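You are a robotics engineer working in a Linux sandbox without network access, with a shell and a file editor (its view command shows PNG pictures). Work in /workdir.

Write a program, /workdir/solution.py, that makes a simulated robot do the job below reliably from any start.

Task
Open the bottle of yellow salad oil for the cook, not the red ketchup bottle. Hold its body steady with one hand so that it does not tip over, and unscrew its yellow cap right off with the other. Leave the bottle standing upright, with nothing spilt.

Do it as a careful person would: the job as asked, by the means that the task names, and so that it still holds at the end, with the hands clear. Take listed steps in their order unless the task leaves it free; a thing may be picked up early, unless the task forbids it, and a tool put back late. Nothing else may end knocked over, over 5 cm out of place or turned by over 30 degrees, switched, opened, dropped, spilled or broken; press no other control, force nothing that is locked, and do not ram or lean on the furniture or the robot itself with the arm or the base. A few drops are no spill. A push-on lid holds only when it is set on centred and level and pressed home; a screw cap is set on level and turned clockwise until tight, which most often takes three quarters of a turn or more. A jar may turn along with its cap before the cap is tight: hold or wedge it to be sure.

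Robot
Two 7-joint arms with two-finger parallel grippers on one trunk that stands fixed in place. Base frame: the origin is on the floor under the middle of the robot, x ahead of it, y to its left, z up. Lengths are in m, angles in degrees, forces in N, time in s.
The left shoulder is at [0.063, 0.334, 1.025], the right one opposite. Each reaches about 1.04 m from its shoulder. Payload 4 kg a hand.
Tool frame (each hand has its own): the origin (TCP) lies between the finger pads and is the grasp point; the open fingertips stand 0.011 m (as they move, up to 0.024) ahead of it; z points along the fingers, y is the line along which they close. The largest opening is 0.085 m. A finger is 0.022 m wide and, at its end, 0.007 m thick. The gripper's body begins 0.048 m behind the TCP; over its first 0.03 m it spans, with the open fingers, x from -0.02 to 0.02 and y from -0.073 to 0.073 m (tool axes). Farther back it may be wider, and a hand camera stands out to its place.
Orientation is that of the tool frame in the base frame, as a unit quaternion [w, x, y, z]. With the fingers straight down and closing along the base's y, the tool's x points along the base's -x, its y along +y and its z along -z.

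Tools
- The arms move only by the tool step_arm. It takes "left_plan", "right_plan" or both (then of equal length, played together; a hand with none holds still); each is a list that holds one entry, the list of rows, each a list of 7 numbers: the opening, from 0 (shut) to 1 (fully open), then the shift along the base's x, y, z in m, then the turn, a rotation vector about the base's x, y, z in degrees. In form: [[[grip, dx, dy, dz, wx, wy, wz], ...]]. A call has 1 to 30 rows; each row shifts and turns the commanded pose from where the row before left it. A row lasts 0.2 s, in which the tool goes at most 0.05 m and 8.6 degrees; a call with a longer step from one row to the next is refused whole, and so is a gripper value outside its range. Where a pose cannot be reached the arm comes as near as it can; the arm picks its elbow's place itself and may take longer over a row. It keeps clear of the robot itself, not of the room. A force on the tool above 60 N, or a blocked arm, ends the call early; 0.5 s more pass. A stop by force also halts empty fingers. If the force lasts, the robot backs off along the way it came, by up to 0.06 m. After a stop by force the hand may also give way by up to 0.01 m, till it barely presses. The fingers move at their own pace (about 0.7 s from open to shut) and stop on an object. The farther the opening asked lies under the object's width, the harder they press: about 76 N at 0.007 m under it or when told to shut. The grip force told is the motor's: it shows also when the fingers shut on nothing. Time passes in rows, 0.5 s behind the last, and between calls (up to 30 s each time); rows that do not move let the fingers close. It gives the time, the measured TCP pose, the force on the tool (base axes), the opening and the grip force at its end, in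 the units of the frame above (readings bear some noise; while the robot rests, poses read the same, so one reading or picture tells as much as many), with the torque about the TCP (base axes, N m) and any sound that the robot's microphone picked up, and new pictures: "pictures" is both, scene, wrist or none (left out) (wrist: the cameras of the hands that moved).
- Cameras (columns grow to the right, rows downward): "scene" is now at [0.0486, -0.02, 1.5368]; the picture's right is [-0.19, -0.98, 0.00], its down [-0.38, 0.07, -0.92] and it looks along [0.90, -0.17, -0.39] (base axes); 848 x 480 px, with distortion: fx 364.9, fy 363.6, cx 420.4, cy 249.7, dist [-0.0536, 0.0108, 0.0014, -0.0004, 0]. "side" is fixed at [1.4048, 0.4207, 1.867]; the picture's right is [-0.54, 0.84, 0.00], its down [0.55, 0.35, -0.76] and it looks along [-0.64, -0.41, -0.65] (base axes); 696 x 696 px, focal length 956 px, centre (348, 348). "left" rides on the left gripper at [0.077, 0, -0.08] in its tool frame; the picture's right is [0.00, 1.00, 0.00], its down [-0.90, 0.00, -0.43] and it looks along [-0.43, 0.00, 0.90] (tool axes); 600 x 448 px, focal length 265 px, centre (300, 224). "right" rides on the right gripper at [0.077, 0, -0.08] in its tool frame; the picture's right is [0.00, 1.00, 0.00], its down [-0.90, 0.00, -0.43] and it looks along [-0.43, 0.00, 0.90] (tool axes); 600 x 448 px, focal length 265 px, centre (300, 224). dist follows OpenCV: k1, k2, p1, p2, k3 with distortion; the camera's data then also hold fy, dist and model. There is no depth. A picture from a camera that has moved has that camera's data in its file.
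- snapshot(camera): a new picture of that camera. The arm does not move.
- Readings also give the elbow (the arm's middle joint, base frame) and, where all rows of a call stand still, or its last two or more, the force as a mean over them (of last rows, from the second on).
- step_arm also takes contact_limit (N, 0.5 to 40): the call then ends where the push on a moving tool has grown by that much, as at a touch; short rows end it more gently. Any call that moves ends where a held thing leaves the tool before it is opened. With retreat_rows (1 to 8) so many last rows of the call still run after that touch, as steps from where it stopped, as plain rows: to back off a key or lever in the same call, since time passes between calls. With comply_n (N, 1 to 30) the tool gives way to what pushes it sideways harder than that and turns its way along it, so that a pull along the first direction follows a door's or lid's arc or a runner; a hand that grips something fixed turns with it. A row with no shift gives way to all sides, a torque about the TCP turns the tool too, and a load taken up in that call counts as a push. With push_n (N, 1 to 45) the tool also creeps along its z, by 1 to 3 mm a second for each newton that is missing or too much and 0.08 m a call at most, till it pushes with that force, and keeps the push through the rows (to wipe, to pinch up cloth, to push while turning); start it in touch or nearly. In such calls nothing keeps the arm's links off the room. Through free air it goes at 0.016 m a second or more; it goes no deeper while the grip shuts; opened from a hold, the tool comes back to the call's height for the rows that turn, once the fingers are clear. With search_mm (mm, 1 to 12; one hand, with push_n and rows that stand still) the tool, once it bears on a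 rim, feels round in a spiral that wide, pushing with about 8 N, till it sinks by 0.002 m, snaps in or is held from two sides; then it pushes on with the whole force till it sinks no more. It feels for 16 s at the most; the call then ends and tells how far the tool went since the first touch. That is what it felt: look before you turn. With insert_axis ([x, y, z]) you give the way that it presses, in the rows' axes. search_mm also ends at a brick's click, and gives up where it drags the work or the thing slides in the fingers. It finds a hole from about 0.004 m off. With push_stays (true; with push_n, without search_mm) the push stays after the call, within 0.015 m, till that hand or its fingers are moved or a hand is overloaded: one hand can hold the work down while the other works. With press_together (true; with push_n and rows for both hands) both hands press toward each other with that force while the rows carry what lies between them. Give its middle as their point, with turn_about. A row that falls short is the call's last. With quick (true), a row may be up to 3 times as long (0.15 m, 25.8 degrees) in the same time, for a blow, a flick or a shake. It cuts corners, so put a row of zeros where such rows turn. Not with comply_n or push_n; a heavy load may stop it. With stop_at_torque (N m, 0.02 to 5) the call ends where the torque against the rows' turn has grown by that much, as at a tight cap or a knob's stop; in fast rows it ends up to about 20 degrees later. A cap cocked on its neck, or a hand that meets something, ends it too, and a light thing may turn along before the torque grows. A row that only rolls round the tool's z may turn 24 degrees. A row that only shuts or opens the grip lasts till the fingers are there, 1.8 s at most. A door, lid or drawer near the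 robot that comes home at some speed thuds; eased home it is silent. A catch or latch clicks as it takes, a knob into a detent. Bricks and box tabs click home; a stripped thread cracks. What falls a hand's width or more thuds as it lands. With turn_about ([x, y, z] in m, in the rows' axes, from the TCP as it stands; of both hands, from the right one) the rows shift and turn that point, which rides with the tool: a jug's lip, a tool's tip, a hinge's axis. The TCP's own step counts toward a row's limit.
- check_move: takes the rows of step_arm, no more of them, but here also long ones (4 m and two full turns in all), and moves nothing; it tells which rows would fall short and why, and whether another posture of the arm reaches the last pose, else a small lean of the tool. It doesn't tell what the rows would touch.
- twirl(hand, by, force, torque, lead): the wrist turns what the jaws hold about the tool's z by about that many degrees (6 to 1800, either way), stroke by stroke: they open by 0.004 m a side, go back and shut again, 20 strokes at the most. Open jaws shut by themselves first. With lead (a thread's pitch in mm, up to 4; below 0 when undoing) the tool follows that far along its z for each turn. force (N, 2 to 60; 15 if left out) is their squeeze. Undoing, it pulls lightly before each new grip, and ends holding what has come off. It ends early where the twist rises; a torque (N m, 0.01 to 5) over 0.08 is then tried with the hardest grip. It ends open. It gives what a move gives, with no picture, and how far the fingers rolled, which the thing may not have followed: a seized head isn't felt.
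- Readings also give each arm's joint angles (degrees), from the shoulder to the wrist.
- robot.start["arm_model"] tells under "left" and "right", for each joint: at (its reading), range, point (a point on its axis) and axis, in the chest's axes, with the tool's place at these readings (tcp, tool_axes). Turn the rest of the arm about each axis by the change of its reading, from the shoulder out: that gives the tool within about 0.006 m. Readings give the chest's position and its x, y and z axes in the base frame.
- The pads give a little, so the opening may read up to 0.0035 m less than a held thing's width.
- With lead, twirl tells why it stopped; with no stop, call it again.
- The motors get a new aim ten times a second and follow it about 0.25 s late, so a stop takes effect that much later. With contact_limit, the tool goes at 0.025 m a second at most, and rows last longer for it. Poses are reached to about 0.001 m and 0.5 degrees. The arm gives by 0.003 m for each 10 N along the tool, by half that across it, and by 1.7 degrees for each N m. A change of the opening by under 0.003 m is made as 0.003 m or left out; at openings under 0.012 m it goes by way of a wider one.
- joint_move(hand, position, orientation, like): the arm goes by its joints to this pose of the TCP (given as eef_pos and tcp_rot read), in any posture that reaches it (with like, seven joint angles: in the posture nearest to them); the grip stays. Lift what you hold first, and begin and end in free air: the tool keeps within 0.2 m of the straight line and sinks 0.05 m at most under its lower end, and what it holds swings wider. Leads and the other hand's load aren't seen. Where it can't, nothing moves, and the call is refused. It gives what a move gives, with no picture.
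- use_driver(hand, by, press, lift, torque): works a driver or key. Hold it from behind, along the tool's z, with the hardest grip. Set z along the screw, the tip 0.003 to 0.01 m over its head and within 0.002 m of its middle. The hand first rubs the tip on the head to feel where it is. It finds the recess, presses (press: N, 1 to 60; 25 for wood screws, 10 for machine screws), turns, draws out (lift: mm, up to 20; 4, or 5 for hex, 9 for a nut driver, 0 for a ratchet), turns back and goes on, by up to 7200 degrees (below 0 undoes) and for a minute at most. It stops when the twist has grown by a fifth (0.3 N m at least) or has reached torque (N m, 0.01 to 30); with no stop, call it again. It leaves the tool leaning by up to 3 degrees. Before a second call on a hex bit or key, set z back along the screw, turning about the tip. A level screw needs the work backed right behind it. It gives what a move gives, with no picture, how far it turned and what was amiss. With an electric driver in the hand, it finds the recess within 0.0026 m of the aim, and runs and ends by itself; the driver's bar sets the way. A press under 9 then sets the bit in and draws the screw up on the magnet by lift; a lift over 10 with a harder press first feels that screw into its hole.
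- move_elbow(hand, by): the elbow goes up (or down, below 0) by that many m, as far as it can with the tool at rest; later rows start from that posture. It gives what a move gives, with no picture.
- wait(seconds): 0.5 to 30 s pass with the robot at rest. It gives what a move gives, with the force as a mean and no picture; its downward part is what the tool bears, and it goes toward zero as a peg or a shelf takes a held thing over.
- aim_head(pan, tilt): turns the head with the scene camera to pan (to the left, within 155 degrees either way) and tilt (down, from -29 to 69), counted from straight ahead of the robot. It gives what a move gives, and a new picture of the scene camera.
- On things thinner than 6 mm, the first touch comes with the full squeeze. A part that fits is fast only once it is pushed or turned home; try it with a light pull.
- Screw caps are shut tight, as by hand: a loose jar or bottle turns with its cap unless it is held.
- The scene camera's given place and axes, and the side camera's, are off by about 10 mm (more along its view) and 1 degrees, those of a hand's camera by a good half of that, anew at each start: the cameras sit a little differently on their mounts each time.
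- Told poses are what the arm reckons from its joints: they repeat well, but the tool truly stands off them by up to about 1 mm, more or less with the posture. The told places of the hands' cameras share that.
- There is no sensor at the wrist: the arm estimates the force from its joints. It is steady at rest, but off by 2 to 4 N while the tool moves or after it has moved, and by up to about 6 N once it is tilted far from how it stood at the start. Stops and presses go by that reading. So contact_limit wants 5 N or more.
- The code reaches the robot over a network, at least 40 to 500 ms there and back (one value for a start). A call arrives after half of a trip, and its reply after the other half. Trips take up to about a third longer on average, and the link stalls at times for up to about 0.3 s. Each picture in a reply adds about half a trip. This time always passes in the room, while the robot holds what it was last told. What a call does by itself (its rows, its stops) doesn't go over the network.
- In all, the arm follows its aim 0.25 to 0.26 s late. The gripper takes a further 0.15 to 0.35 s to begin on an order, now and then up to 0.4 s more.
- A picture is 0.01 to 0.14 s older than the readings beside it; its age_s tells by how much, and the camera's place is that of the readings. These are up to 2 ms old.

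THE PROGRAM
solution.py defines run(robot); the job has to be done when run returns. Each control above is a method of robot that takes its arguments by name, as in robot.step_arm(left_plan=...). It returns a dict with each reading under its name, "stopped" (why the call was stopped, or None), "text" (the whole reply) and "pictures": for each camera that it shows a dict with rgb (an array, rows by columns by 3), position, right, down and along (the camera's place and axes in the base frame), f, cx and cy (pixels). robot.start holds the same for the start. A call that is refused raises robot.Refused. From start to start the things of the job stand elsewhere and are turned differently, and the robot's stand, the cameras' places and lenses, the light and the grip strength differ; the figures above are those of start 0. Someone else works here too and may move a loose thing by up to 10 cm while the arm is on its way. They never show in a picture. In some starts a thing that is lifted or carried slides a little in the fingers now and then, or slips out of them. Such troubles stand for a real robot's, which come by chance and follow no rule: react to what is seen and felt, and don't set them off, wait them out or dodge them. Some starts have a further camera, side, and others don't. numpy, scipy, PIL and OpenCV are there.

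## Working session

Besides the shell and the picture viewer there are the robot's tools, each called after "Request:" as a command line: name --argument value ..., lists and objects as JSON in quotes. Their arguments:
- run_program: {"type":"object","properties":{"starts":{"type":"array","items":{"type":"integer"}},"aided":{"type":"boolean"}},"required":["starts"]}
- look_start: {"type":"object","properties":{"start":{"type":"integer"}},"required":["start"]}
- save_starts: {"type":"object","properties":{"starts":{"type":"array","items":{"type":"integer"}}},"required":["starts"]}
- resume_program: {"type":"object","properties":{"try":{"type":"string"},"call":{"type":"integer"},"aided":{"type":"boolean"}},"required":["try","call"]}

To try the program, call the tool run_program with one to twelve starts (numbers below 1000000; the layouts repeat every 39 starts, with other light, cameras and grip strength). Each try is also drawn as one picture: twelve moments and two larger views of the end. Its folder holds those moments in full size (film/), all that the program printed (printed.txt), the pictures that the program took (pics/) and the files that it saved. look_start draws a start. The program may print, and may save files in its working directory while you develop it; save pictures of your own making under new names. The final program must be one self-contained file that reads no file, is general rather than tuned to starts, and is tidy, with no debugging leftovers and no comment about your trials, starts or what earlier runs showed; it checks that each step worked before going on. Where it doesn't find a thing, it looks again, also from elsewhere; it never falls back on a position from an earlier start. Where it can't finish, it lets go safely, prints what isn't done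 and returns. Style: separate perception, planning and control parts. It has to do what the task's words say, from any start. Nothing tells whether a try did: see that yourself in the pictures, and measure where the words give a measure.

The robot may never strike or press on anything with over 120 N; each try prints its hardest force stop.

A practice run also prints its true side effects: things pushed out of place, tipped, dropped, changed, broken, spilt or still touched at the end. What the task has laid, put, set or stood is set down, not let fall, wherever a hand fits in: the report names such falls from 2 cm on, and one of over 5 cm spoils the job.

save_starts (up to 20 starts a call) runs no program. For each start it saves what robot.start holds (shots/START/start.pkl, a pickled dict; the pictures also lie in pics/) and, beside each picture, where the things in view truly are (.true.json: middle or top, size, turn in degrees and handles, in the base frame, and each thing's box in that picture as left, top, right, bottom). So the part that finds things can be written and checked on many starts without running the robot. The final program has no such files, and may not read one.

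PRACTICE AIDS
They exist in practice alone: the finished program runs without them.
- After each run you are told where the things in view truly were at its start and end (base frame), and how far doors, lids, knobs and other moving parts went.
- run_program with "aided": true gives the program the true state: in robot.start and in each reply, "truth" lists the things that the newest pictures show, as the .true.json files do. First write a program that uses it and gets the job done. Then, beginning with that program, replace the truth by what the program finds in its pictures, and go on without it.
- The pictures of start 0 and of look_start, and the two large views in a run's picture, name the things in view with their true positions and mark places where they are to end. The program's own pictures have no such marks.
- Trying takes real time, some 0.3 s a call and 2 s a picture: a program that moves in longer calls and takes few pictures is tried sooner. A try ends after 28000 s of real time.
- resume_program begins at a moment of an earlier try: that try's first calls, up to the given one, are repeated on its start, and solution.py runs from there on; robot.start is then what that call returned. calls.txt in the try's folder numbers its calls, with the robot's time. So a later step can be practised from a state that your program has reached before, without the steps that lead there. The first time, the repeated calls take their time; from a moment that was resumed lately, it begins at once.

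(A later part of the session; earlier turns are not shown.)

Request:
run_program --starts '[117,121,148,131,143,118,154,141,138,124,129,152]' --aided true

```text
start 117: the program ran to its end; ended at 134 s after 79 calls; force stops 0; side effects: none; picture: runs/014_start117/film.png
truly, at the start (base frame, m): salad oil bottle middle [0.933, -0.082, 0.979], turned 0.0 degrees
truly, at the end (base frame, m): salad oil bottle middle [0.933, -0.083, 0.979], turned -1.0 degrees; lid middle [0.883, -0.184, 0.888], turned -122.0 degrees; lid middle [0.951, 0.342, 1.073], turned -84.0 degrees; clear round tub middle [0.945, -0.35, 0.946], turned -84.0 degrees; ketchup bottle middle [0.951, 0.342, 0.979], turned -84.0 degrees
FAULT stale
  ## revise_scene ('CHANGED', (([ 0.9339, -0.0827,  1.0729]), ([0.9524, 0.3371, 0.8799]), ([ 0.9424, -0.3479,  0.8799]))) 0.0s
The oil bottle stands open.

start 121: the program ran to its end; ended at 162 s after 89 calls; force stops 0; side effects: none; picture: runs/014_start121/film.png
truly, at the start (base frame, m): salad oil bottle middle [0.748, -0.034, 0.979], turned 133.0 degrees; lid middle [0.748, -0.034, 1.073], turned 133.0 degrees
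truly, at the end (base frame, m): salad oil bottle middle [0.75, -0.034, 0.979], turned 134.0 degrees; lid middle [0.744, -0.188, 0.888], turned 52.0 degrees; lid middle [0.905, 0.256, 1.073], turned -88.0 degrees; ketchup bottle middle [0.905, 0.256, 0.979], turned -88.0 degrees
FAULT late
  ## revise_scene ('CHANGED', (([ 0.7495, -0.0334,  1.072 ]), ([0.903 , 0.2512, 0.879 ]), ([ 0.883 , -0.4588,  0.879 ]))) 0.0s
The oil bottle stands open.

start 148: the program ran to its end; ended at 187 s after 115 calls; force stops 0; side effects: none; picture: runs/014_start148/film.png
truly, at the start (base frame, m): salad oil bottle middle [0.994, -0.045, 0.979], turned -71.0 degrees
truly, at the end (base frame, m): salad oil bottle middle [0.948, -0.02, 0.979], turned -76.0 degrees; lid middle [0.942, -0.176, 0.888], turned -163.0 degrees; lid middle [1.122, 0.146, 1.073], turned -96.0 degrees; ketchup bottle middle [1.122, 0.146, 0.979], turned -96.0 degrees
FAULT fetch
The oil bottle stands open.

start 131: the program ran to its end; ended at 180 s after 113 calls; force stops 0; side effects: none; picture: runs/014_start131/film.png
truly, at the start (base frame, m): salad oil bottle middle [0.689, -0.072, 0.979], turned 84.0 degrees; lid middle [0.689, -0.072, 1.073], turned 84.0 degrees
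truly, at the end (base frame, m): salad oil bottle middle [0.688, -0.069, 0.979], turned 83.0 degrees; lid middle [0.682, -0.249, 0.888], turned -10.0 degrees
FAULT fetch
The oil bottle stands open.

start 143: the program ran to its end; ended at 165 s after 87 calls; force stops 0; side effects: none; picture: runs/014_start143/film.png
truly, at the start (base frame, m): salad oil bottle middle [0.783, -0.05, 0.979], turned -166.0 degrees
truly, at the end (base frame, m): salad oil bottle middle [0.781, -0.05, 0.979], turned -153.0 degrees; lid middle [0.773, -0.234, 0.888], turned 131.0 degrees; lid middle [1.001, 0.121, 1.073], turned -92.0 degrees
FAULT drop
The oil bottle stands open.

start 118: the program ran to its end; ended at 146 s after 71 calls; force stops 0; side effects: none; picture: runs/014_start118/film.png
truly, at the start (base frame, m): salad oil bottle middle [0.913, -0.213, 0.979], turned -85.0 degrees
truly, at the end (base frame, m): salad oil bottle middle [0.914, -0.215, 0.979], turned -86.0 degrees; lid middle [0.953, 0.117, 1.073], turned -87.0 degrees; ketchup bottle middle [0.953, 0.117, 0.979], turned -87.0 degrees; lid middle [0.87, -0.141, 0.888], turned 68.0 degrees; clear round tub middle [0.906, -0.446, 0.946], turned -87.0 degrees
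FAULT drop2
    >> heard: thud
The oil bottle stands open.

start 154: the program ran to its end; ended at 141 s after 82 calls; force stops 0; side effects: none; picture: runs/014_start154/film.png
truly, at the start (base frame, m): salad oil bottle middle [0.741, -0.399, 0.979], turned 118.0 degrees
truly, at the end (base frame, m): salad oil bottle middle [0.742, -0.4, 0.979], turned 119.0 degrees; lid middle [0.782, -0.217, 0.888], turned 21.0 degrees; lid middle [0.942, 0.033, 1.073], turned -92.0 degrees; clear round tub middle [0.842, -0.574, 0.946], turned -92.0 degrees
FAULT search
  ## spot_bottle None 0.0s
The oil bottle stands open.

start 141: the program ran to its end; ended at 140 s after 81 calls; force stops 0; side effects: none; picture: runs/014_start141/film.png
truly, at the start (base frame, m): salad oil bottle middle [0.735, 0.006, 0.979], turned 44.0 degrees; lid middle [0.59, 0.225, 1.073], turned -88.0 degrees; ketchup bottle middle [0.59, 0.225, 0.979], turned -88.0 degrees; clear round tub middle [0.531, -0.343, 0.946], turned -88.0 degrees; lid middle [0.735, 0.006, 1.073], turned 44.0 degrees
truly, at the end (base frame, m): salad oil bottle middle [0.736, 0.006, 0.979], turned 45.0 degrees; lid middle [0.59, 0.225, 1.073], turned -88.0 degrees; ketchup bottle middle [0.59, 0.225, 0.979], turned -88.0 degrees; lid middle [0.73, 0.108, 0.888], turned -20.0 degrees; clear round tub middle [0.531, -0.343, 0.946], turned -88.0 degrees
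truly, parts that move: wire egg cutter wire frame turns from 0 (shut) to 100 (open) degrees: -0 at the start, -0 to -0 on the way, -0 at the end
FAULT search
The oil bottle stands open.

start 138: the program ran to its end; ended at 122 s after 63 calls; force stops 0; side effects: none; picture: runs/014_start138/film.png
truly, at the start (base frame, m): salad oil bottle middle [0.745, -0.089, 0.979], turned 179.0 degrees; lid middle [0.745, -0.089, 1.073], turned 179.0 degrees
truly, at the end (base frame, m): salad oil bottle middle [0.747, -0.088, 0.979], turned 177.0 degrees; lid middle [0.747, -0.088, 1.077], turned 118.0 degrees; lid middle [0.785, 0.228, 1.073], turned -91.0 degrees; ketchup bottle middle [0.785, 0.228, 0.979], turned -91.0 degrees
FAULT nospot
The oil bottle is not opened as asked: there is no room to put the cap down, so it lies loose on the neck.

start 124: the program ran to its end; ended at 129 s after 79 calls; force stops 0; side effects: none; picture: runs/014_start124/film.png
truly, at the start (base frame, m): salad oil bottle middle [0.91, -0.006, 0.979], turned -76.0 degrees
truly, at the end (base frame, m): salad oil bottle middle [0.91, -0.006, 0.979], turned -76.0 degrees; lid middle [0.977, 0.153, 1.073], turned -86.0 degrees; ketchup bottle middle [0.977, 0.153, 0.979], turned -86.0 degrees; lid middle [0.858, 0.174, 0.888], turned -167.0 degrees; clear round tub middle [0.939, -0.39, 0.946], turned -86.0 degrees
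FAULT ket
  ## revise_scene ('CHANGED', (([ 0.91  , -0.006 ,  1.0723]), ([0.975 , 0.154 , 0.8793]), ([ 0.94  , -0.391 ,  0.8793]))) 0.0s
The oil bottle stands open.

start 129: the program ran to its end; ended at 176 s after 85 calls; force stops 0; side effects: none; picture: runs/014_start129/film.png
truly, at the start (base frame, m): salad oil bottle middle [0.785, -0.356, 0.979], turned 2.0 degrees; lid middle [0.785, -0.356, 1.073], turned 2.0 degrees
truly, at the end (base frame, m): salad oil bottle middle [0.786, -0.356, 0.979], turned 3.0 degrees; lid middle [0.784, -0.225, 0.888], turned -59.0 degrees; lid middle [0.967, 0.036, 1.073], turned -97.0 degrees; clear round tub middle [0.815, -0.613, 0.946], turned -97.0 degrees
FAULT tub
  ## revise_scene ('CHANGED', (([ 0.7844, -0.3563,  1.0729]), ([0.9694, 0.0337, 0.8799]), ([ 0.8144, -0.6113,  0.8799]))) 0.0s
The oil bottle stands open.

start 152: the program ran to its end; ended at 137 s after 77 calls; force stops 0; side effects: none; picture: runs/014_start152/film.png
truly, at the start (base frame, m): salad oil bottle middle [0.73, 0.305, 0.979], turned 167.0 degrees; lid middle [0.73, 0.305, 1.073], turned 167.0 degrees
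truly, at the end (base frame, m): salad oil bottle middle [0.731, 0.305, 0.979], turned 165.0 degrees; lid middle [0.902, 0.485, 1.073], turned -84.0 degrees; lid middle [0.772, 0.481, 0.888], turned 100.0 degrees
FAULT touch
The oil bottle stands open.
```

```bash
cd /workdir && grep -E "^[0-9.]+ (unscrew|set_op|cap_c)|snapshot" runs/014_start143/log.txt | sed 's/ q\[.*\] |/ |/' | cut -c1-170 | sed -n '10,32p;66,75p'; echo;  tail -24 runs/014_start118/log.txt | sed 's/ q\[.*\] |/ |/'| cut -c1-150 | head -17; echo; tail -14 runs/014_start138/log.txt | sed 's/ q\[.*\] |/ |/'| cut -c1-150
```

```text
   snapshot {'camera': 'right'} grip_body<take_hold [('sal', [0.783, -0.05, 0.979], -166.0, 0), ('lid', [0.783, -0.05, 1.073], -166.0, 0), ('lid', [1.001, 0.121, 1.073], 
36.8 set_opening<grip_body l [0.78, -0.0501, 0.9393] F[-1.7, -3.4, -0.8] Tz0.47 o0.0601 g67.7 | z1.2405 F[0.8, -0.7, -0.8] o0.0852 
   snapshot {'camera': 'right'} sight_cap<grip_body [('sal', [0.783, -0.051, 0.979], -167.0, 0), ('lid', [0.783, -0.051, 1.074], -167.0, 0), ('lid', [1.001, 0.121, 1.073]
   snapshot {'camera': 'right'} sight_cap<reach_cap [('sal', [0.783, -0.051, 0.979], -167.0, 0), ('lid', [0.783, -0.051, 1.074], -167.0, 0), ('lid', [1.001, 0.121, 1.073]
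42.8 set_opening<reach_cap r [0.7415, -0.0278, 1.1238] F[-0.2, -0.2, -1.8] Tz0.15 o0.0543 g0.1 | z0.9393 F[-0.3, -3.7, -0.1] o0.0601 
44.7 unscrew<open_bottle r [0.7791, -0.0485, 1.0777] F[-1.4, 0.0, -1.5] Tz0.14 o0.0543 g0.0 | z0.9393 F[-0.8, -3.7, -0.5] o0.0601 
46.7 set_opening<unscrew r [0.7789, -0.0487, 1.0775] F[-1.5, -0.3, -2.1] Tz0.14 o0.0331 g71.8 | z0.9393 F[-0.6, -3.7, -0.6] o0.0601 
50.4 unscrew<open_bottle r [0.7787, -0.0534, 1.0783] F[-0.7, 0.9, -0.8] Tz0.36 o0.0331 g71.7 | z0.9394 F[-2.4, -2.5, 1.0] o0.0601 
51.9 cap_comes_off<unscrew r [0.7795, -0.0541, 1.0804] F[-0.2, 0.4, -9.2] Tz0.29 o0.0331 g71.3 | z0.9418 F[-1.4, -3.3, 2.8] o0.0601 
52.9 cap_comes_off<unscrew r [0.7799, -0.0538, 1.0781] F[0.1, 0.3, -5.9] Tz0.32 o0.0331 g71.7 | z0.9395 F[0.7, -2.2, 1.1] o0.0601 
54.4 set_opening<unscrew r [0.779, -0.0539, 1.0782] F[0.7, -0.8, -0.6] Tz0.39 o0.0536 g0.1 | z0.9395 F[0.8, -2.2, 1.8] o0.0601 
57.9 unscrew<open_bottle r [0.779, -0.0485, 1.0795] F[-0.5, -0.9, -0.6] Tz0.22 o0.0536 g0.0 | z0.9395 F[0.3, -2.3, 2.1] o0.0601 
60.1 set_opening<unscrew r [0.7787, -0.0485, 1.0784] F[-0.3, 0.6, -0.5] Tz0.16 o0.0328 g71.6 | z0.9395 F[0.7, -2.3, 1.7] o0.0601 
63.6 unscrew<open_bottle r [0.7786, -0.054, 1.0788] F[-0.4, -1.9, 0.6] Tz0.59 o0.0328 g71.2 | z0.9394 F[-1.3, -1.4, 2.6] o0.0601 
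65.2 cap_comes_off<unscrew r [0.7792, -0.0543, 1.0801] F[0.6, -1.0, -9.5] Tz0.49 o0.0328 g71.4 | z0.9407 F[0.6, -2.8, 3.9] o0.0601 
66.1 cap_comes_off<unscrew r [0.7792, -0.0538, 1.079] F[-1.2, -0.9, -4.7] Tz0.54 o0.0328 g71.6 | z0.9393 F[2.4, -2.8, 1.6] o0.0601 
67.6 set_opening<unscrew r [0.7788, -0.0539, 1.0787] F[-0.1, -0.6, -0.7] Tz0.45 o0.0543 g0.1 | z0.9393 F[1.9, -2.5, 2.0] o0.0601 
71.1 unscrew<open_bottle r [0.7789, -0.0489, 1.079] F[0.1, 1.3, -0.8] Tz-0.09 o0.0543 g0.1 | z0.9394 F[1.7, -1.9, 2.3] o0.0601 
73.1 set_opening<unscrew r [0.7788, -0.0486, 1.0786] F[0.2, 1.2, -1.1] Tz-0.08 o0.0331 g72.0 | z0.9394 F[1.6, -1.8, 2.4] o0.0601 
76.6 unscrew<open_bottle r [0.7785, -0.0539, 1.0793] F[-0.5, -1.8, -1.9] Tz0.48 o0.0331 g71.4 | z0.9393 F[1.3, -1.5, 3.3] o0.0601 
78.1 cap_comes_off<unscrew r [0.7791, -0.0544, 1.0818] F[-0.8, -1.2, -10.5] Tz0.33 o0.0331 g71.4 | z0.9418 F[1.0, -2.1, 4.3] o0.0601 
79.0 cap_comes_off<unscrew r [0.7796, -0.0538, 1.0795] F[-1.7, -2.3, -6.6] Tz0.57 o0.0331 g71.8 | z0.9394 F[0.3, -2.0, 3.0] o0.0601 
80.8 set_opening<unscrew r [0.7795, -0.054, 1.0798] F[0.5, -0.5, -1.8] Tz0.39 o0.0536 g0.0 | z0.9394 F[0.2, -1.7, 2.8] o0.0601 

115.2 cap_comes_off<unscrew r [0.9081, -0.2162, 1.113] F[-0.1, -0.7, -2.7] Tz0.06 o0.0332 g64.4 | z0.9415 F[0.8, -1.4, 0.0] o0.0601 
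  ## set_down ('right', 28.9, [[0.816, -0.316, 1.113, -7.403, 36.0], [0.816, -0.316, 0.901, -7.403, 36.0]]) 0.1s
116.9 set_opening<withdraw l [0.91, -0.2131, 0.9414] F[1.0, -0.6, -0.7] Tz0.14 o0.0853 g0.0 | z1.1126 F[-0.1, -0.6, -2.1] o0.0332 
119.1 withdraw<plan_set_down l [0.8223, -0.1762, 0.9554] F[1.8, -2.1, -0.6] Tz0.34 o0.0853 g0.0 | z1.1123 F[0.3, -0.8, -2.1] o0.0332 
  ## retreat ('left', 0.0, [[0.775, -0.102, 1.089, -34.032, 24.0], [0.729, -0.029, 1.223, -45.206, 40.0]]) 0.1s
122.8 withdraw<plan_set_down l [0.7296, -0.0284, 1.2216] F[1.2, -1.9, 0.3] Tz0.22 o0.0853 g0.0 | z1.1124 F[0.4, -0.6, -1.4] o0.0332 
  ## set_down ('right', 1.8, [[0.907, -0.087, 1.113, 22.597, 36.0], [0.907, -0.087, 0.901, 22.597, 36.0]]) 0.1s
124.5 set_opening<plan_set_down r [0.9083, -0.2168, 1.1126] F[0.3, -0.5, -1.1] Tz0.06 o0.0504 g0.0 | z1.222 F[0.0, -2.3, 1.1] o0.0853 
    >> heard: thud
126.3 set_opening<plan_set_down r [0.9083, -0.2168, 1.1126] F[0.3, -0.7, -1.1] Tz0.09 o0.0 g52.1 | z1.222 F[0.0, -2.2, 1.1] o0.0853 
129.9 set_cap_down<open_bottle r [0.9068, -0.0866, 0.9267] F[0.5, -0.3, -1.4] Tz0.14 o0.0 g52.1 | z1.222 F[-0.3, -1.7, 0.7] o0.0853 
132.5 touch_down<touch_down r [0.9067, -0.0866, 0.9026] F[-0.5, -0.2, 0.0] Tz0.16 o0.0 g51.8 | z1.222 F[-1.3, -1.6, 0.3] o0.0853 STOP stopped in row 9
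    >> stopped in row 9 (right hand): the force on the tool changed by as much as was asked; the commanded pose now lies on the row's line, as far alo
134.1 set_opening<set_cap_down r [0.9066, -0.0866, 0.9024] F[0.2, 0.0, -1.8] Tz0.07 o0.0544 g0.0 | z1.222 F[-1.0, -1.6, 0.5] o0.0853 
136.8 set_cap_down<open_bottle r [0.9064, -0.0879, 1.113] F[-0.2, 0.6, -1.8] Tz-0.11 o0.0544 g0.0 | z1.222 F[-1.1, -1.6, 0.5] o0.0853 
138.5 set_opening<withdraw r [0.9064, -0.0881, 1.1133] F[-0.3, 1.0, -1.9] Tz-0.18 o0.0853 g0.1 | z1.222 F[-1.4, -1.6, 0.5] o0.0853 
139.5 withdraw<open_bottle r [0.9064, -0.0881, 1.1133] F[-0.2, 1.0, -1.9] Tz-0.15 o0.0853 g0.1 | z1.222 F[-1.3, -1.6, 0.4] o0.0853 

102.8 cap_comes_off<unscrew r [0.741, -0.0928, 1.0878] F[-1.1, -3.1, -3.7] Tz0.4 o0.0331 g67.6 | z0.9395 F[0.0, 0.7, 1.7] o0.0597 
104.3 cap_comes_off<unscrew r [0.741, -0.0927, 1.1116] F[-1.8, -1.1, -4.4] Tz0.08 o0.0331 g67.8 | z0.9395 F[0.0, 0.9, 1.4] o0.0597 
  ## set_down ('right', 2.0, [[0.739, -0.244, 1.112, 4.738, 36.0], [0.739, -0.244, 0.899, 4.738, 36.0]]) 0.1s
105.9 set_opening<withdraw l [0.7428, -0.0887, 0.9394] F[0.7, 1.6, 1.5] Tz0.12 o0.0853 g0.0 | z1.1113 F[-1.7, -1.3, -4.5] o0.0331 
108.1 withdraw<plan_set_down l [0.6543, -0.0532, 0.9534] F[1.2, 0.8, -0.3] Tz0.17 o0.0853 g0.1 | z1.1112 F[-1.8, -1.4, -4.9] o0.0331 
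  ## retreat ('left', 0.0, [[0.622, -0.009, 1.087, -30.368, 24.0], [0.59, 0.036, 1.221, -38.855, 40.0]]) 0.1s
112.1 withdraw<plan_set_down l [0.59, 0.0357, 1.2211] F[0.1, 0.1, -0.2] Tz0.29 o0.0853 g0.0 | z1.1111 F[-0.6, -1.5, -4.4] o0.0331 
  ## set_down ('right', 0.8, [[0.739, -0.194, 1.112, 19.738, 36.0], [0.739, -0.194, 0.899, 19.738, 36.0]]) 0.1s
113.1 set_cap_down<open_bottle r [0.741, -0.0925, 1.1112] F[-0.4, -1.5, -4.2] Tz0.23 o0.0331 g67.7 | z1.2212 F[0.0, 0.1, -0.2] o0.0853 
115.4 set_cap_down<open_bottle r [0.741, -0.0925, 1.0813] F[-0.8, -1.2, -3.2] Tz0.25 o0.0331 g67.5 | z1.2212 F[0.0, 0.2, -0.2] o0.0853 
116.9 set_opening<withdraw r [0.7408, -0.0925, 1.0812] F[-1.1, -1.3, -3.2] Tz0.24 o0.0853 g0.0 | z1.2212 F[0.0, 0.1, -0.2] o0.0853 
119.0 withdraw<let_go r [0.6741, -0.1299, 1.1368] F[-1.0, -0.9, -4.6] Tz0.2 o0.0853 g0.0 | z1.2211 F[0.2, 0.0, -0.2] o0.0853 
  ## retreat ('right', 0.6, [[0.553, -0.142, 1.137, 15.145, 36.0], [0.553, -0.142, 1.221, 15.145, 40.0]]) 0.1s
121.7 withdraw<let_go r [0.5524, -0.1415, 1.2207] F[-1.7, -0.5, -4.6] Tz0.09 o0.0853 g0.0 | z1.2211 F[0.4, -0.9, -0.1] o0.0853 
```

```bash
cd /workdir && ls && wc -l parts/*.py && cat parts/a_head.py parts/d_ctrl.py
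```

```text
build.sh
crop.py
dev.py
ed.py
exp2.py
exp3.py
layouts.pkl
lint.py
meas.py
mont.py
ov.py
ov2.py
parts
pics
predq.py
runs
scenes.pkl
shots
solution.py
start0
summ.py
t1.py
t2.py
t3.py
t4.py
t5.py
t6.py
t7.py
   65 parts/a_head.py
  305 parts/b_perc.py
  320 parts/c_plan.py
  338 parts/d_ctrl.py
   43 parts/z_debug.py
   33 parts/zz_fault.py
 1104 total
"""Open the salad oil bottle.

One hand holds the bottle where it stands. The other takes the cap from the side, swings round the
bottle's axis stroke by stroke until the cap lifts off, and sets it down on the counter.

Lengths are in m and angles in degrees, in the base frame unless said otherwise.
"""
import itertools
from contextlib import suppress
from dataclasses import dataclass, replace

import cv2
import numpy as np
from scipy import ndimage
from scipy.optimize import least_squares
from scipy.spatial.transform import Rotation

HANDS = ("left", "right")
SIDE = {"left": 1, "right": -1}
UP = np.array([0.0, 0.0, 1.0])

# The things, with heights counted from the counter. The ketchup bottle has the oil bottle's shape.
BOTTLE_RADIUS = 0.032
BOTTLE_HEIGHT = 0.201
BAND_LEVEL = 0.112          # middle of the label's yellow band
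CAP_LEVEL = 0.193           # middle of the shut cap
CAP_RADIUS = 0.017
CAP_HEIGHT = 0.016
TUB_RADIUS = 0.104
TUB_HEIGHT = 0.132

# The gripper, in the tool frame.
MAX_OPENING = 0.085
FINGER_HALF_WIDTH = 0.011
STRIP_Y = (0.0440, 0.0491)  # the light strip on the side of an open finger
STRIP_Z = (-0.0257, 0.008)


class Unfinished(Exception):
    """The job cannot go on; the message says why."""


def other(hand):
    return "left" if hand == "right" else "right"


def heading(azimuth):
    """Level unit vectors that point to these azimuths."""
    a = np.radians(azimuth)
    return np.stack([np.cos(a), np.sin(a), np.zeros_like(a)], axis=-1)


def azimuth_of(vector):
    return float(np.degrees(np.arctan2(vector[1], vector[0])))


def circle(radius, count):
    return radius * heading(np.arange(count) * 360.0 / count)


def grid(*axes):
    """All combinations of the axes' values, one to a row."""
    return np.stack(np.meshgrid(*axes, indexing="ij"), axis=-1).reshape(-1, len(axes))


# ======================================================================================
# Control
# ======================================================================================

BODY_WIDTHS = (0.052, 0.068)     # openings that mean a grip on the body, and on the cap
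CAP_WIDTHS = (0.030, 0.040)
THREAD_LEAD = 0.004              # the cap's rise in a full turn
MOST_TURN = 1440.0
TEST_PULL = 0.006
TOUCH = 6.0                      # N


class Rig:
    """The robot, with its latest readings and what its hands were last told."""

    def __init__(self, robot):
        self.robot = robot
        self.readings = robot.start
        self.aims = {hand: self.frame(hand) for hand in HANDS}
        self.grips = dict.fromkeys(HANDS, 1.0)
        self.mount_errors = dict.fromkeys(HANDS, np.zeros(6))

    def frame(self, hand):
        """The measured TCP and tool axes."""
        turn = Rotation.from_quat(np.roll(self.readings[f"{hand}_tcp_rot"], -1))
        return np.array(self.readings[f"{hand}_eef_pos"]), turn.as_matrix()

    def pose(self, hand):
        return pose_of(*self.aims[hand])

    def joints(self):
        return {hand: np.array(self.readings[f"{hand}_joint angles"]) for hand in HANDS}

    def holds(self, hand, widths):
        return self.grips[hand] == 0 and widths[0] < self.readings[f"{hand}_opening"] < widths[1]

    def note(self, hand, reply):
        """Takes in the reply to a hand's move and tells whether that ran to its end."""
        self.readings = reply
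        cut_short = (reply["stopped"] or "out of reach" in reply["text"]
                     or np.linalg.norm(self.frame(hand)[0] - self.aims[hand][0]) > 0.015)
        if cut_short:
            self.aims[hand] = self.frame(hand)
        return not cut_short

    def play(self, hand, frames, **options):
        for first in range(0, len(frames), 30):
            rows = []
            for tcp, axes in frames[first:first + 30]:
                turn = Rotation.from_matrix(axes @ self.aims[hand][1].T).as_rotvec(degrees=True)
                rows.append([float(value) for value in (self.grips[hand], *(tcp - self.aims[hand][0]), *turn)])
                self.aims[hand] = tcp, axes
            if not self.note(hand, self.robot.step_arm(**{f"{hand}_plan": [rows]}, **options)):
                return False
        return True

    def move(self, hand, *poses, pace=0.025, **options):
        """Takes a hand through the poses by pace a row, and tells whether it got there."""
        steps = in_steps(paths_through(self.pose(hand), *poses), pace, 5.0)
        return self.play(hand, [(pose[:3], tool_axes(pose)) for pose in steps], **options)

    def set_opening(self, hand, opening):
        self.grips[hand] = opening / MAX_OPENING
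        self.play(hand, [self.aims[hand]])

    def swing_to(self, hand, pose, posture):
        """Takes a hand to the pose by its joints."""
        orientation = np.roll(Rotation.from_matrix(tool_axes(pose)).as_quat(), 1)
        reply = self.robot.joint_move(hand=hand, position=pose[:3].tolist(), orientation=orientation.tolist(),
                                      like=posture.tolist())
        self.aims[hand] = pose[:3], tool_axes(pose)
        self.note(hand, reply)

    def head_view(self, pan, tilt):
        self.readings = self.robot.aim_head(pan=float(pan), tilt=float(tilt))
        return View(self.readings["pictures"]["scene"])

    def hand_view(self, hand, calibrate=False):
        picture = self.robot.snapshot(camera=hand)["pictures"][hand]
        error = find_mount_error(picture, *self.frame(hand)) if calibrate else None
        if error is not None:
            self.mount_errors[hand] = error
        return View(picture, self.mount_errors[hand])


class Job:
    """The steps of the job. Each one checks its outcome and raises Unfinished when it has to give up."""

    def __init__(self, robot):
        self.robot = robot
        self.rig = Rig(robot)
        self.planner = Planner(robot.start)
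        self.first_view = View(robot.start["pictures"]["scene"])
        self.scene = None
        self.holder, self.turner = HANDS
        self.reaching = set()    # the hands that are down among the things

    def plan(self, kind, hand):
        """The planner's motion of this kind for a hand, from where the arms are now."""
        return kind(hand, self.rig.joints(), self.scene, self.rig.pose(hand))

    # Looking

    def search_views(self):
        """Views over the place: from the head, then with the arms out of its way, and from the hands."""
        for pan in (0, -40, 40):
            yield self.rig.head_view(pan, 35)
        self.take_up({hand: self.planner.vantage(hand) for hand in HANDS})
        for hand in HANDS:
            yield self.rig.hand_view(hand)
        for pan, tilt in ((0, 25), (-25, 45), (25, 45), (-70, 35), (70, 35)):
            yield self.rig.head_view(pan, tilt)

    def find_bottle(self, view):
        """Roughly where the cap is, by this view or else by further ones."""
        for candidate in itertools.chain([view], self.search_views()):
            near = spot_bottle(candidate)
            if near is not None:
                return near
        raise Unfinished("I see no upright, capped oil bottle")

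    def take_up(self, poses):
        """Both hands go to these poses in free air, first the one that has more room there."""
        def room(hand):
            return np.linalg.norm(poses[hand][:3] - self.rig.frame(other(hand))[0])

        for hand in sorted(HANDS, key=room, reverse=True):
            self.rig.swing_to(hand, poses[hand], self.planner.arms[hand].elbow_up_posture(poses[hand]))

    def head_view_of(self, place):
        sight = place - UP * BOTTLE_HEIGHT / 2 - self.first_view.position
        return self.rig.head_view(azimuth_of(sight), np.degrees(np.arctan2(-sight[2], np.hypot(*sight[:2]))))

    def survey(self, near, spread, height):
        """The scene as both hands see it from their lookouts, or None."""
        try:
            self.take_up({hand: self.planner.lookout(hand, near, spread, height) for hand in HANDS})
        except self.robot.Refused:
            return None
        head_view = self.head_view_of(near)
        return read_scene([self.rig.hand_view(hand, calibrate=True) for hand in HANDS], head_view, near)

    # Holding the bottle

    def take_hold(self):
        """Ends with one hand on the bottle's body and room for the other at the cap."""
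        near = self.find_bottle(self.first_view) if self.scene is None else self.scene.cap
        for lookout in LOOKOUTS:
            scene = self.survey(near, *lookout)
            if scene is None:
                near = self.find_bottle(self.head_view_of(near))
                continue
            self.scene = scene
            motion = self.planner.hold(self.rig.joints(), scene, {hand: self.rig.pose(hand) for hand in HANDS})
            if motion is not None and self.grip_body(motion):
                if self.plan(self.planner.strokes, self.turner).possible:
                    return
                self.fetch_bottle()
            self.let_go()
            near = self.scene.cap
        raise Unfinished("I found no safe hold on the bottle")

    def grip_body(self, motion):
        """Goes to the bottle in stages while the other hand watches that nothing is moved, and grips it."""
        self.holder, self.turner = motion.hand, other(motion.hand)
        self.reaching.add(self.holder)
        for pose in in_steps(motion.path, 0.07, 90.0):
            close = np.linalg.norm(pose[:3] - motion.path[-1, :3]) < 0.11
            arrived = self.rig.move(self.holder, pose, pace=0.014 if close else 0.025)
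            self.scene, as_before = revise_scene(self.rig.hand_view(self.turner), self.scene)
            if not (arrived and as_before):
                return False
        self.rig.set_opening(self.holder, 0.0)
        return self.rig.holds(self.holder, BODY_WIDTHS) and self.sight_cap(np.array([0.01, 0.01, 0.0005]))

    def fetch_bottle(self):
        """Moves the held bottle to where the other hand can get at its cap."""
        motion = self.plan(self.planner.fetch, self.holder)
        if motion.possible:
            start, lifted, over, _ = motion.path
            self.rig.move(self.holder, lifted, over, pace=0.006)
            self.rig.move(self.holder, at_height(self.rig.pose(self.holder), start[2]), pace=0.002, contact_limit=TOUCH)
            self.scene = self.scene.with_cap_at(self.scene.cap + self.rig.pose(self.holder)[:3] - start[:3])

    def sight_cap(self, spread):
        """Corrects the cap's place by the turning hand's camera, and tells whether that shows it."""
        cap = track_cap(self.rig.hand_view(self.turner), self.scene.cap, spread)
        if cap is not None:
            self.scene = self.scene.with_cap_at(cap)
        return cap is not None

    # Unscrewing

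    def reach_cap(self):
        """Brings the open fingers round the cap. Gives the first and last azimuth of a stroke, and its pitch."""
        rig, hand = self.rig, self.turner
        motion = self.plan(self.planner.strokes, hand)
        if not motion.possible:
            raise Unfinished("there is no room to turn the cap")
        _, stand_off, first, last = motion.path
        self.reaching.add(hand)
        if not rig.move(hand, stand_off):
            raise Unfinished("the way to the cap is blocked")
        self.sight_cap(np.array([0.002, 0.002, 0.002]))
        rig.set_opening(hand, CAP_OPENING)
        return first[3], last[3], first[4]

    def unscrew(self):
        """Turns the cap anticlockwise, stroke by stroke, and ends with it lifted off the neck."""
        rig, hand = self.rig, self.turner
        first, last, pitch = self.reach_cap()
        for turned in np.arange(0.0, MOST_TURN, last - first):
            cap = self.scene.cap + UP * THREAD_LEAD * min(turned / 360, 1.5)
            if not rig.move(hand, *[pose_with(cap, azimuth, pitch, CAP_IN_HAND)
                                    for azimuth in azimuths_to(rig.pose(hand)[3], first)], pace=0.012):
                raise Unfinished("the fingers don't get round the cap")
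            rig.set_opening(hand, 0.0)
            if not (rig.holds(hand, CAP_WIDTHS) and rig.holds(self.holder, BODY_WIDTHS)):
                raise Unfinished("I lost the grip on the cap or the bottle")
            rig.move(hand, *pose_with(cap, azimuths_to(first, last), pitch, CAP_IN_HAND))
            if self.cap_comes_off():
                return
            rig.set_opening(hand, CAP_OPENING)
        raise Unfinished("the cap does not come off")

    def cap_comes_off(self):
        """Pulls lightly. A cap that follows is lifted clear of the neck; else the pull is taken back."""
        rig, hand = self.rig, self.turner

        def height():
            return rig.frame(hand)[0][2] - rig.frame(self.holder)[0][2]

        pose, before = rig.pose(hand), height()
        for lift in (TEST_PULL, CAP_LIFT):
            rig.move(hand, shifted(pose, UP * lift), pace=lift / 4)
            if rig.holds(hand, CAP_WIDTHS) and height() - before < 0.6 * lift:
                rig.move(hand, pose, pace=0.008)
                return False
        return True

    # Putting down and letting go

    def plan_set_down(self):
        """The cap's way to the counter. The holding hand withdraws first if it leaves too little room."""
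        motion = self.plan(self.planner.set_down, self.turner)
        if motion.cost > EASY and self.holder in self.reaching:
            self.withdraw(self.holder)
            motion = self.plan(self.planner.set_down, self.turner)
        return motion

    def set_cap_down(self):
        """Sets the cap on the counter beside the bottle. It ends with empty fingers, also if the cap slips."""
        rig, hand = self.rig, self.turner
        over_neck = rig.pose(hand)
        for attempt in itertools.count():
            if not rig.holds(hand, CAP_WIDTHS):
                print("The cap has slipped out of the fingers.")
                return
            motion = self.plan_set_down()
            if attempt == 3 or not motion.possible:
                break
            _, over, down = motion.path
            if rig.move(hand, over, shifted(down, UP * 0.025)) and self.touch_down(down):
                rig.set_opening(hand, CAP_OPENING)
                rig.move(hand, over)
                return
            rig.move(hand, at_height(rig.pose(hand), over[2]))
            elsewhere = np.linalg.norm((self.scene.spots - down[:3])[:, :2], axis=1) > 0.035
            self.scene = replace(self.scene, spots=self.scene.spots[elsewhere], bare=self.scene.bare[elsewhere])
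        rig.move(hand, over_neck)
        rig.move(hand, shifted(over_neck, -UP * CAP_LIFT), pace=0.004, contact_limit=TOUCH)
        raise Unfinished("there is no room to put the cap down, so it lies loose on the neck")

    def touch_down(self, down):
        """Lowers the turning hand till it feels the counter, and tells whether it did."""
        for _ in range(4):
            self.rig.move(self.turner, shifted(down, -UP * 0.015), pace=0.004, contact_limit=TOUCH)
            if self.rig.frame(self.turner)[0][2] < down[2] + 0.014:
                return bool(self.rig.readings["stopped"])
        return False

    def withdraw(self, hand):
        """Opens a hand, draws it back from the bottle and takes it up into free air."""
        rig = self.rig
        if hand not in self.reaching:
            return
        rig.set_opening(hand, MAX_OPENING)
        for _ in range(3):
            if rig.move(hand, self.planner.clear_of_bottle(self.scene, rig.pose(hand)), pace=0.014):
                motion = self.plan(self.planner.retreat, hand)
                if rig.move(hand, *motion.path[1:]):
                    self.reaching.remove(hand)
                    return

    def let_go(self):
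        """Withdraws both hands; the holding one may have been in the turning one's way."""
        for hand in (self.turner, self.holder, self.turner):
            self.withdraw(hand)
        if self.reaching:
            raise Unfinished("a hand is blocked on its way back")

    def neck_is_open(self):
        return not shows_cap_at(self.rig.hand_view(self.turner), self.scene.cap + UP * THREAD_LEAD)

    def inspect(self):
        """A last look, with the hands clear, at the bottle and for the cap."""
        views = [self.rig.hand_view(hand) for hand in HANDS]
        if max(label_match(view, self.scene.cap[None])[0] for view in views) < 0.4:
            raise Unfinished("the bottle is not standing where I left it")
        views.append(self.head_view_of(self.scene.cap))
        if not any(shows_loose_cap(view, self.scene.foot) for view in views):
            print("The cap is off, but I don't see it on the counter.")

    # The whole job

    def open_bottle(self):
        for _ in range(3):
            if not self.rig.holds(self.holder, BODY_WIDTHS):
                self.take_hold()
            self.unscrew()
            self.set_cap_down()
            self.withdraw(self.turner)
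            if self.neck_is_open():
                self.let_go()
                self.inspect()
                return
        raise Unfinished("the cap is still on the neck")


def run(robot):
    job = Job(robot)
    try:
        job.open_bottle()
        print("The oil bottle stands open.")
    except (Unfinished, robot.Refused) as trouble:
        print(f"The oil bottle is not opened as asked: {trouble}.")
        with suppress(Unfinished, robot.Refused):
            job.let_go()
```

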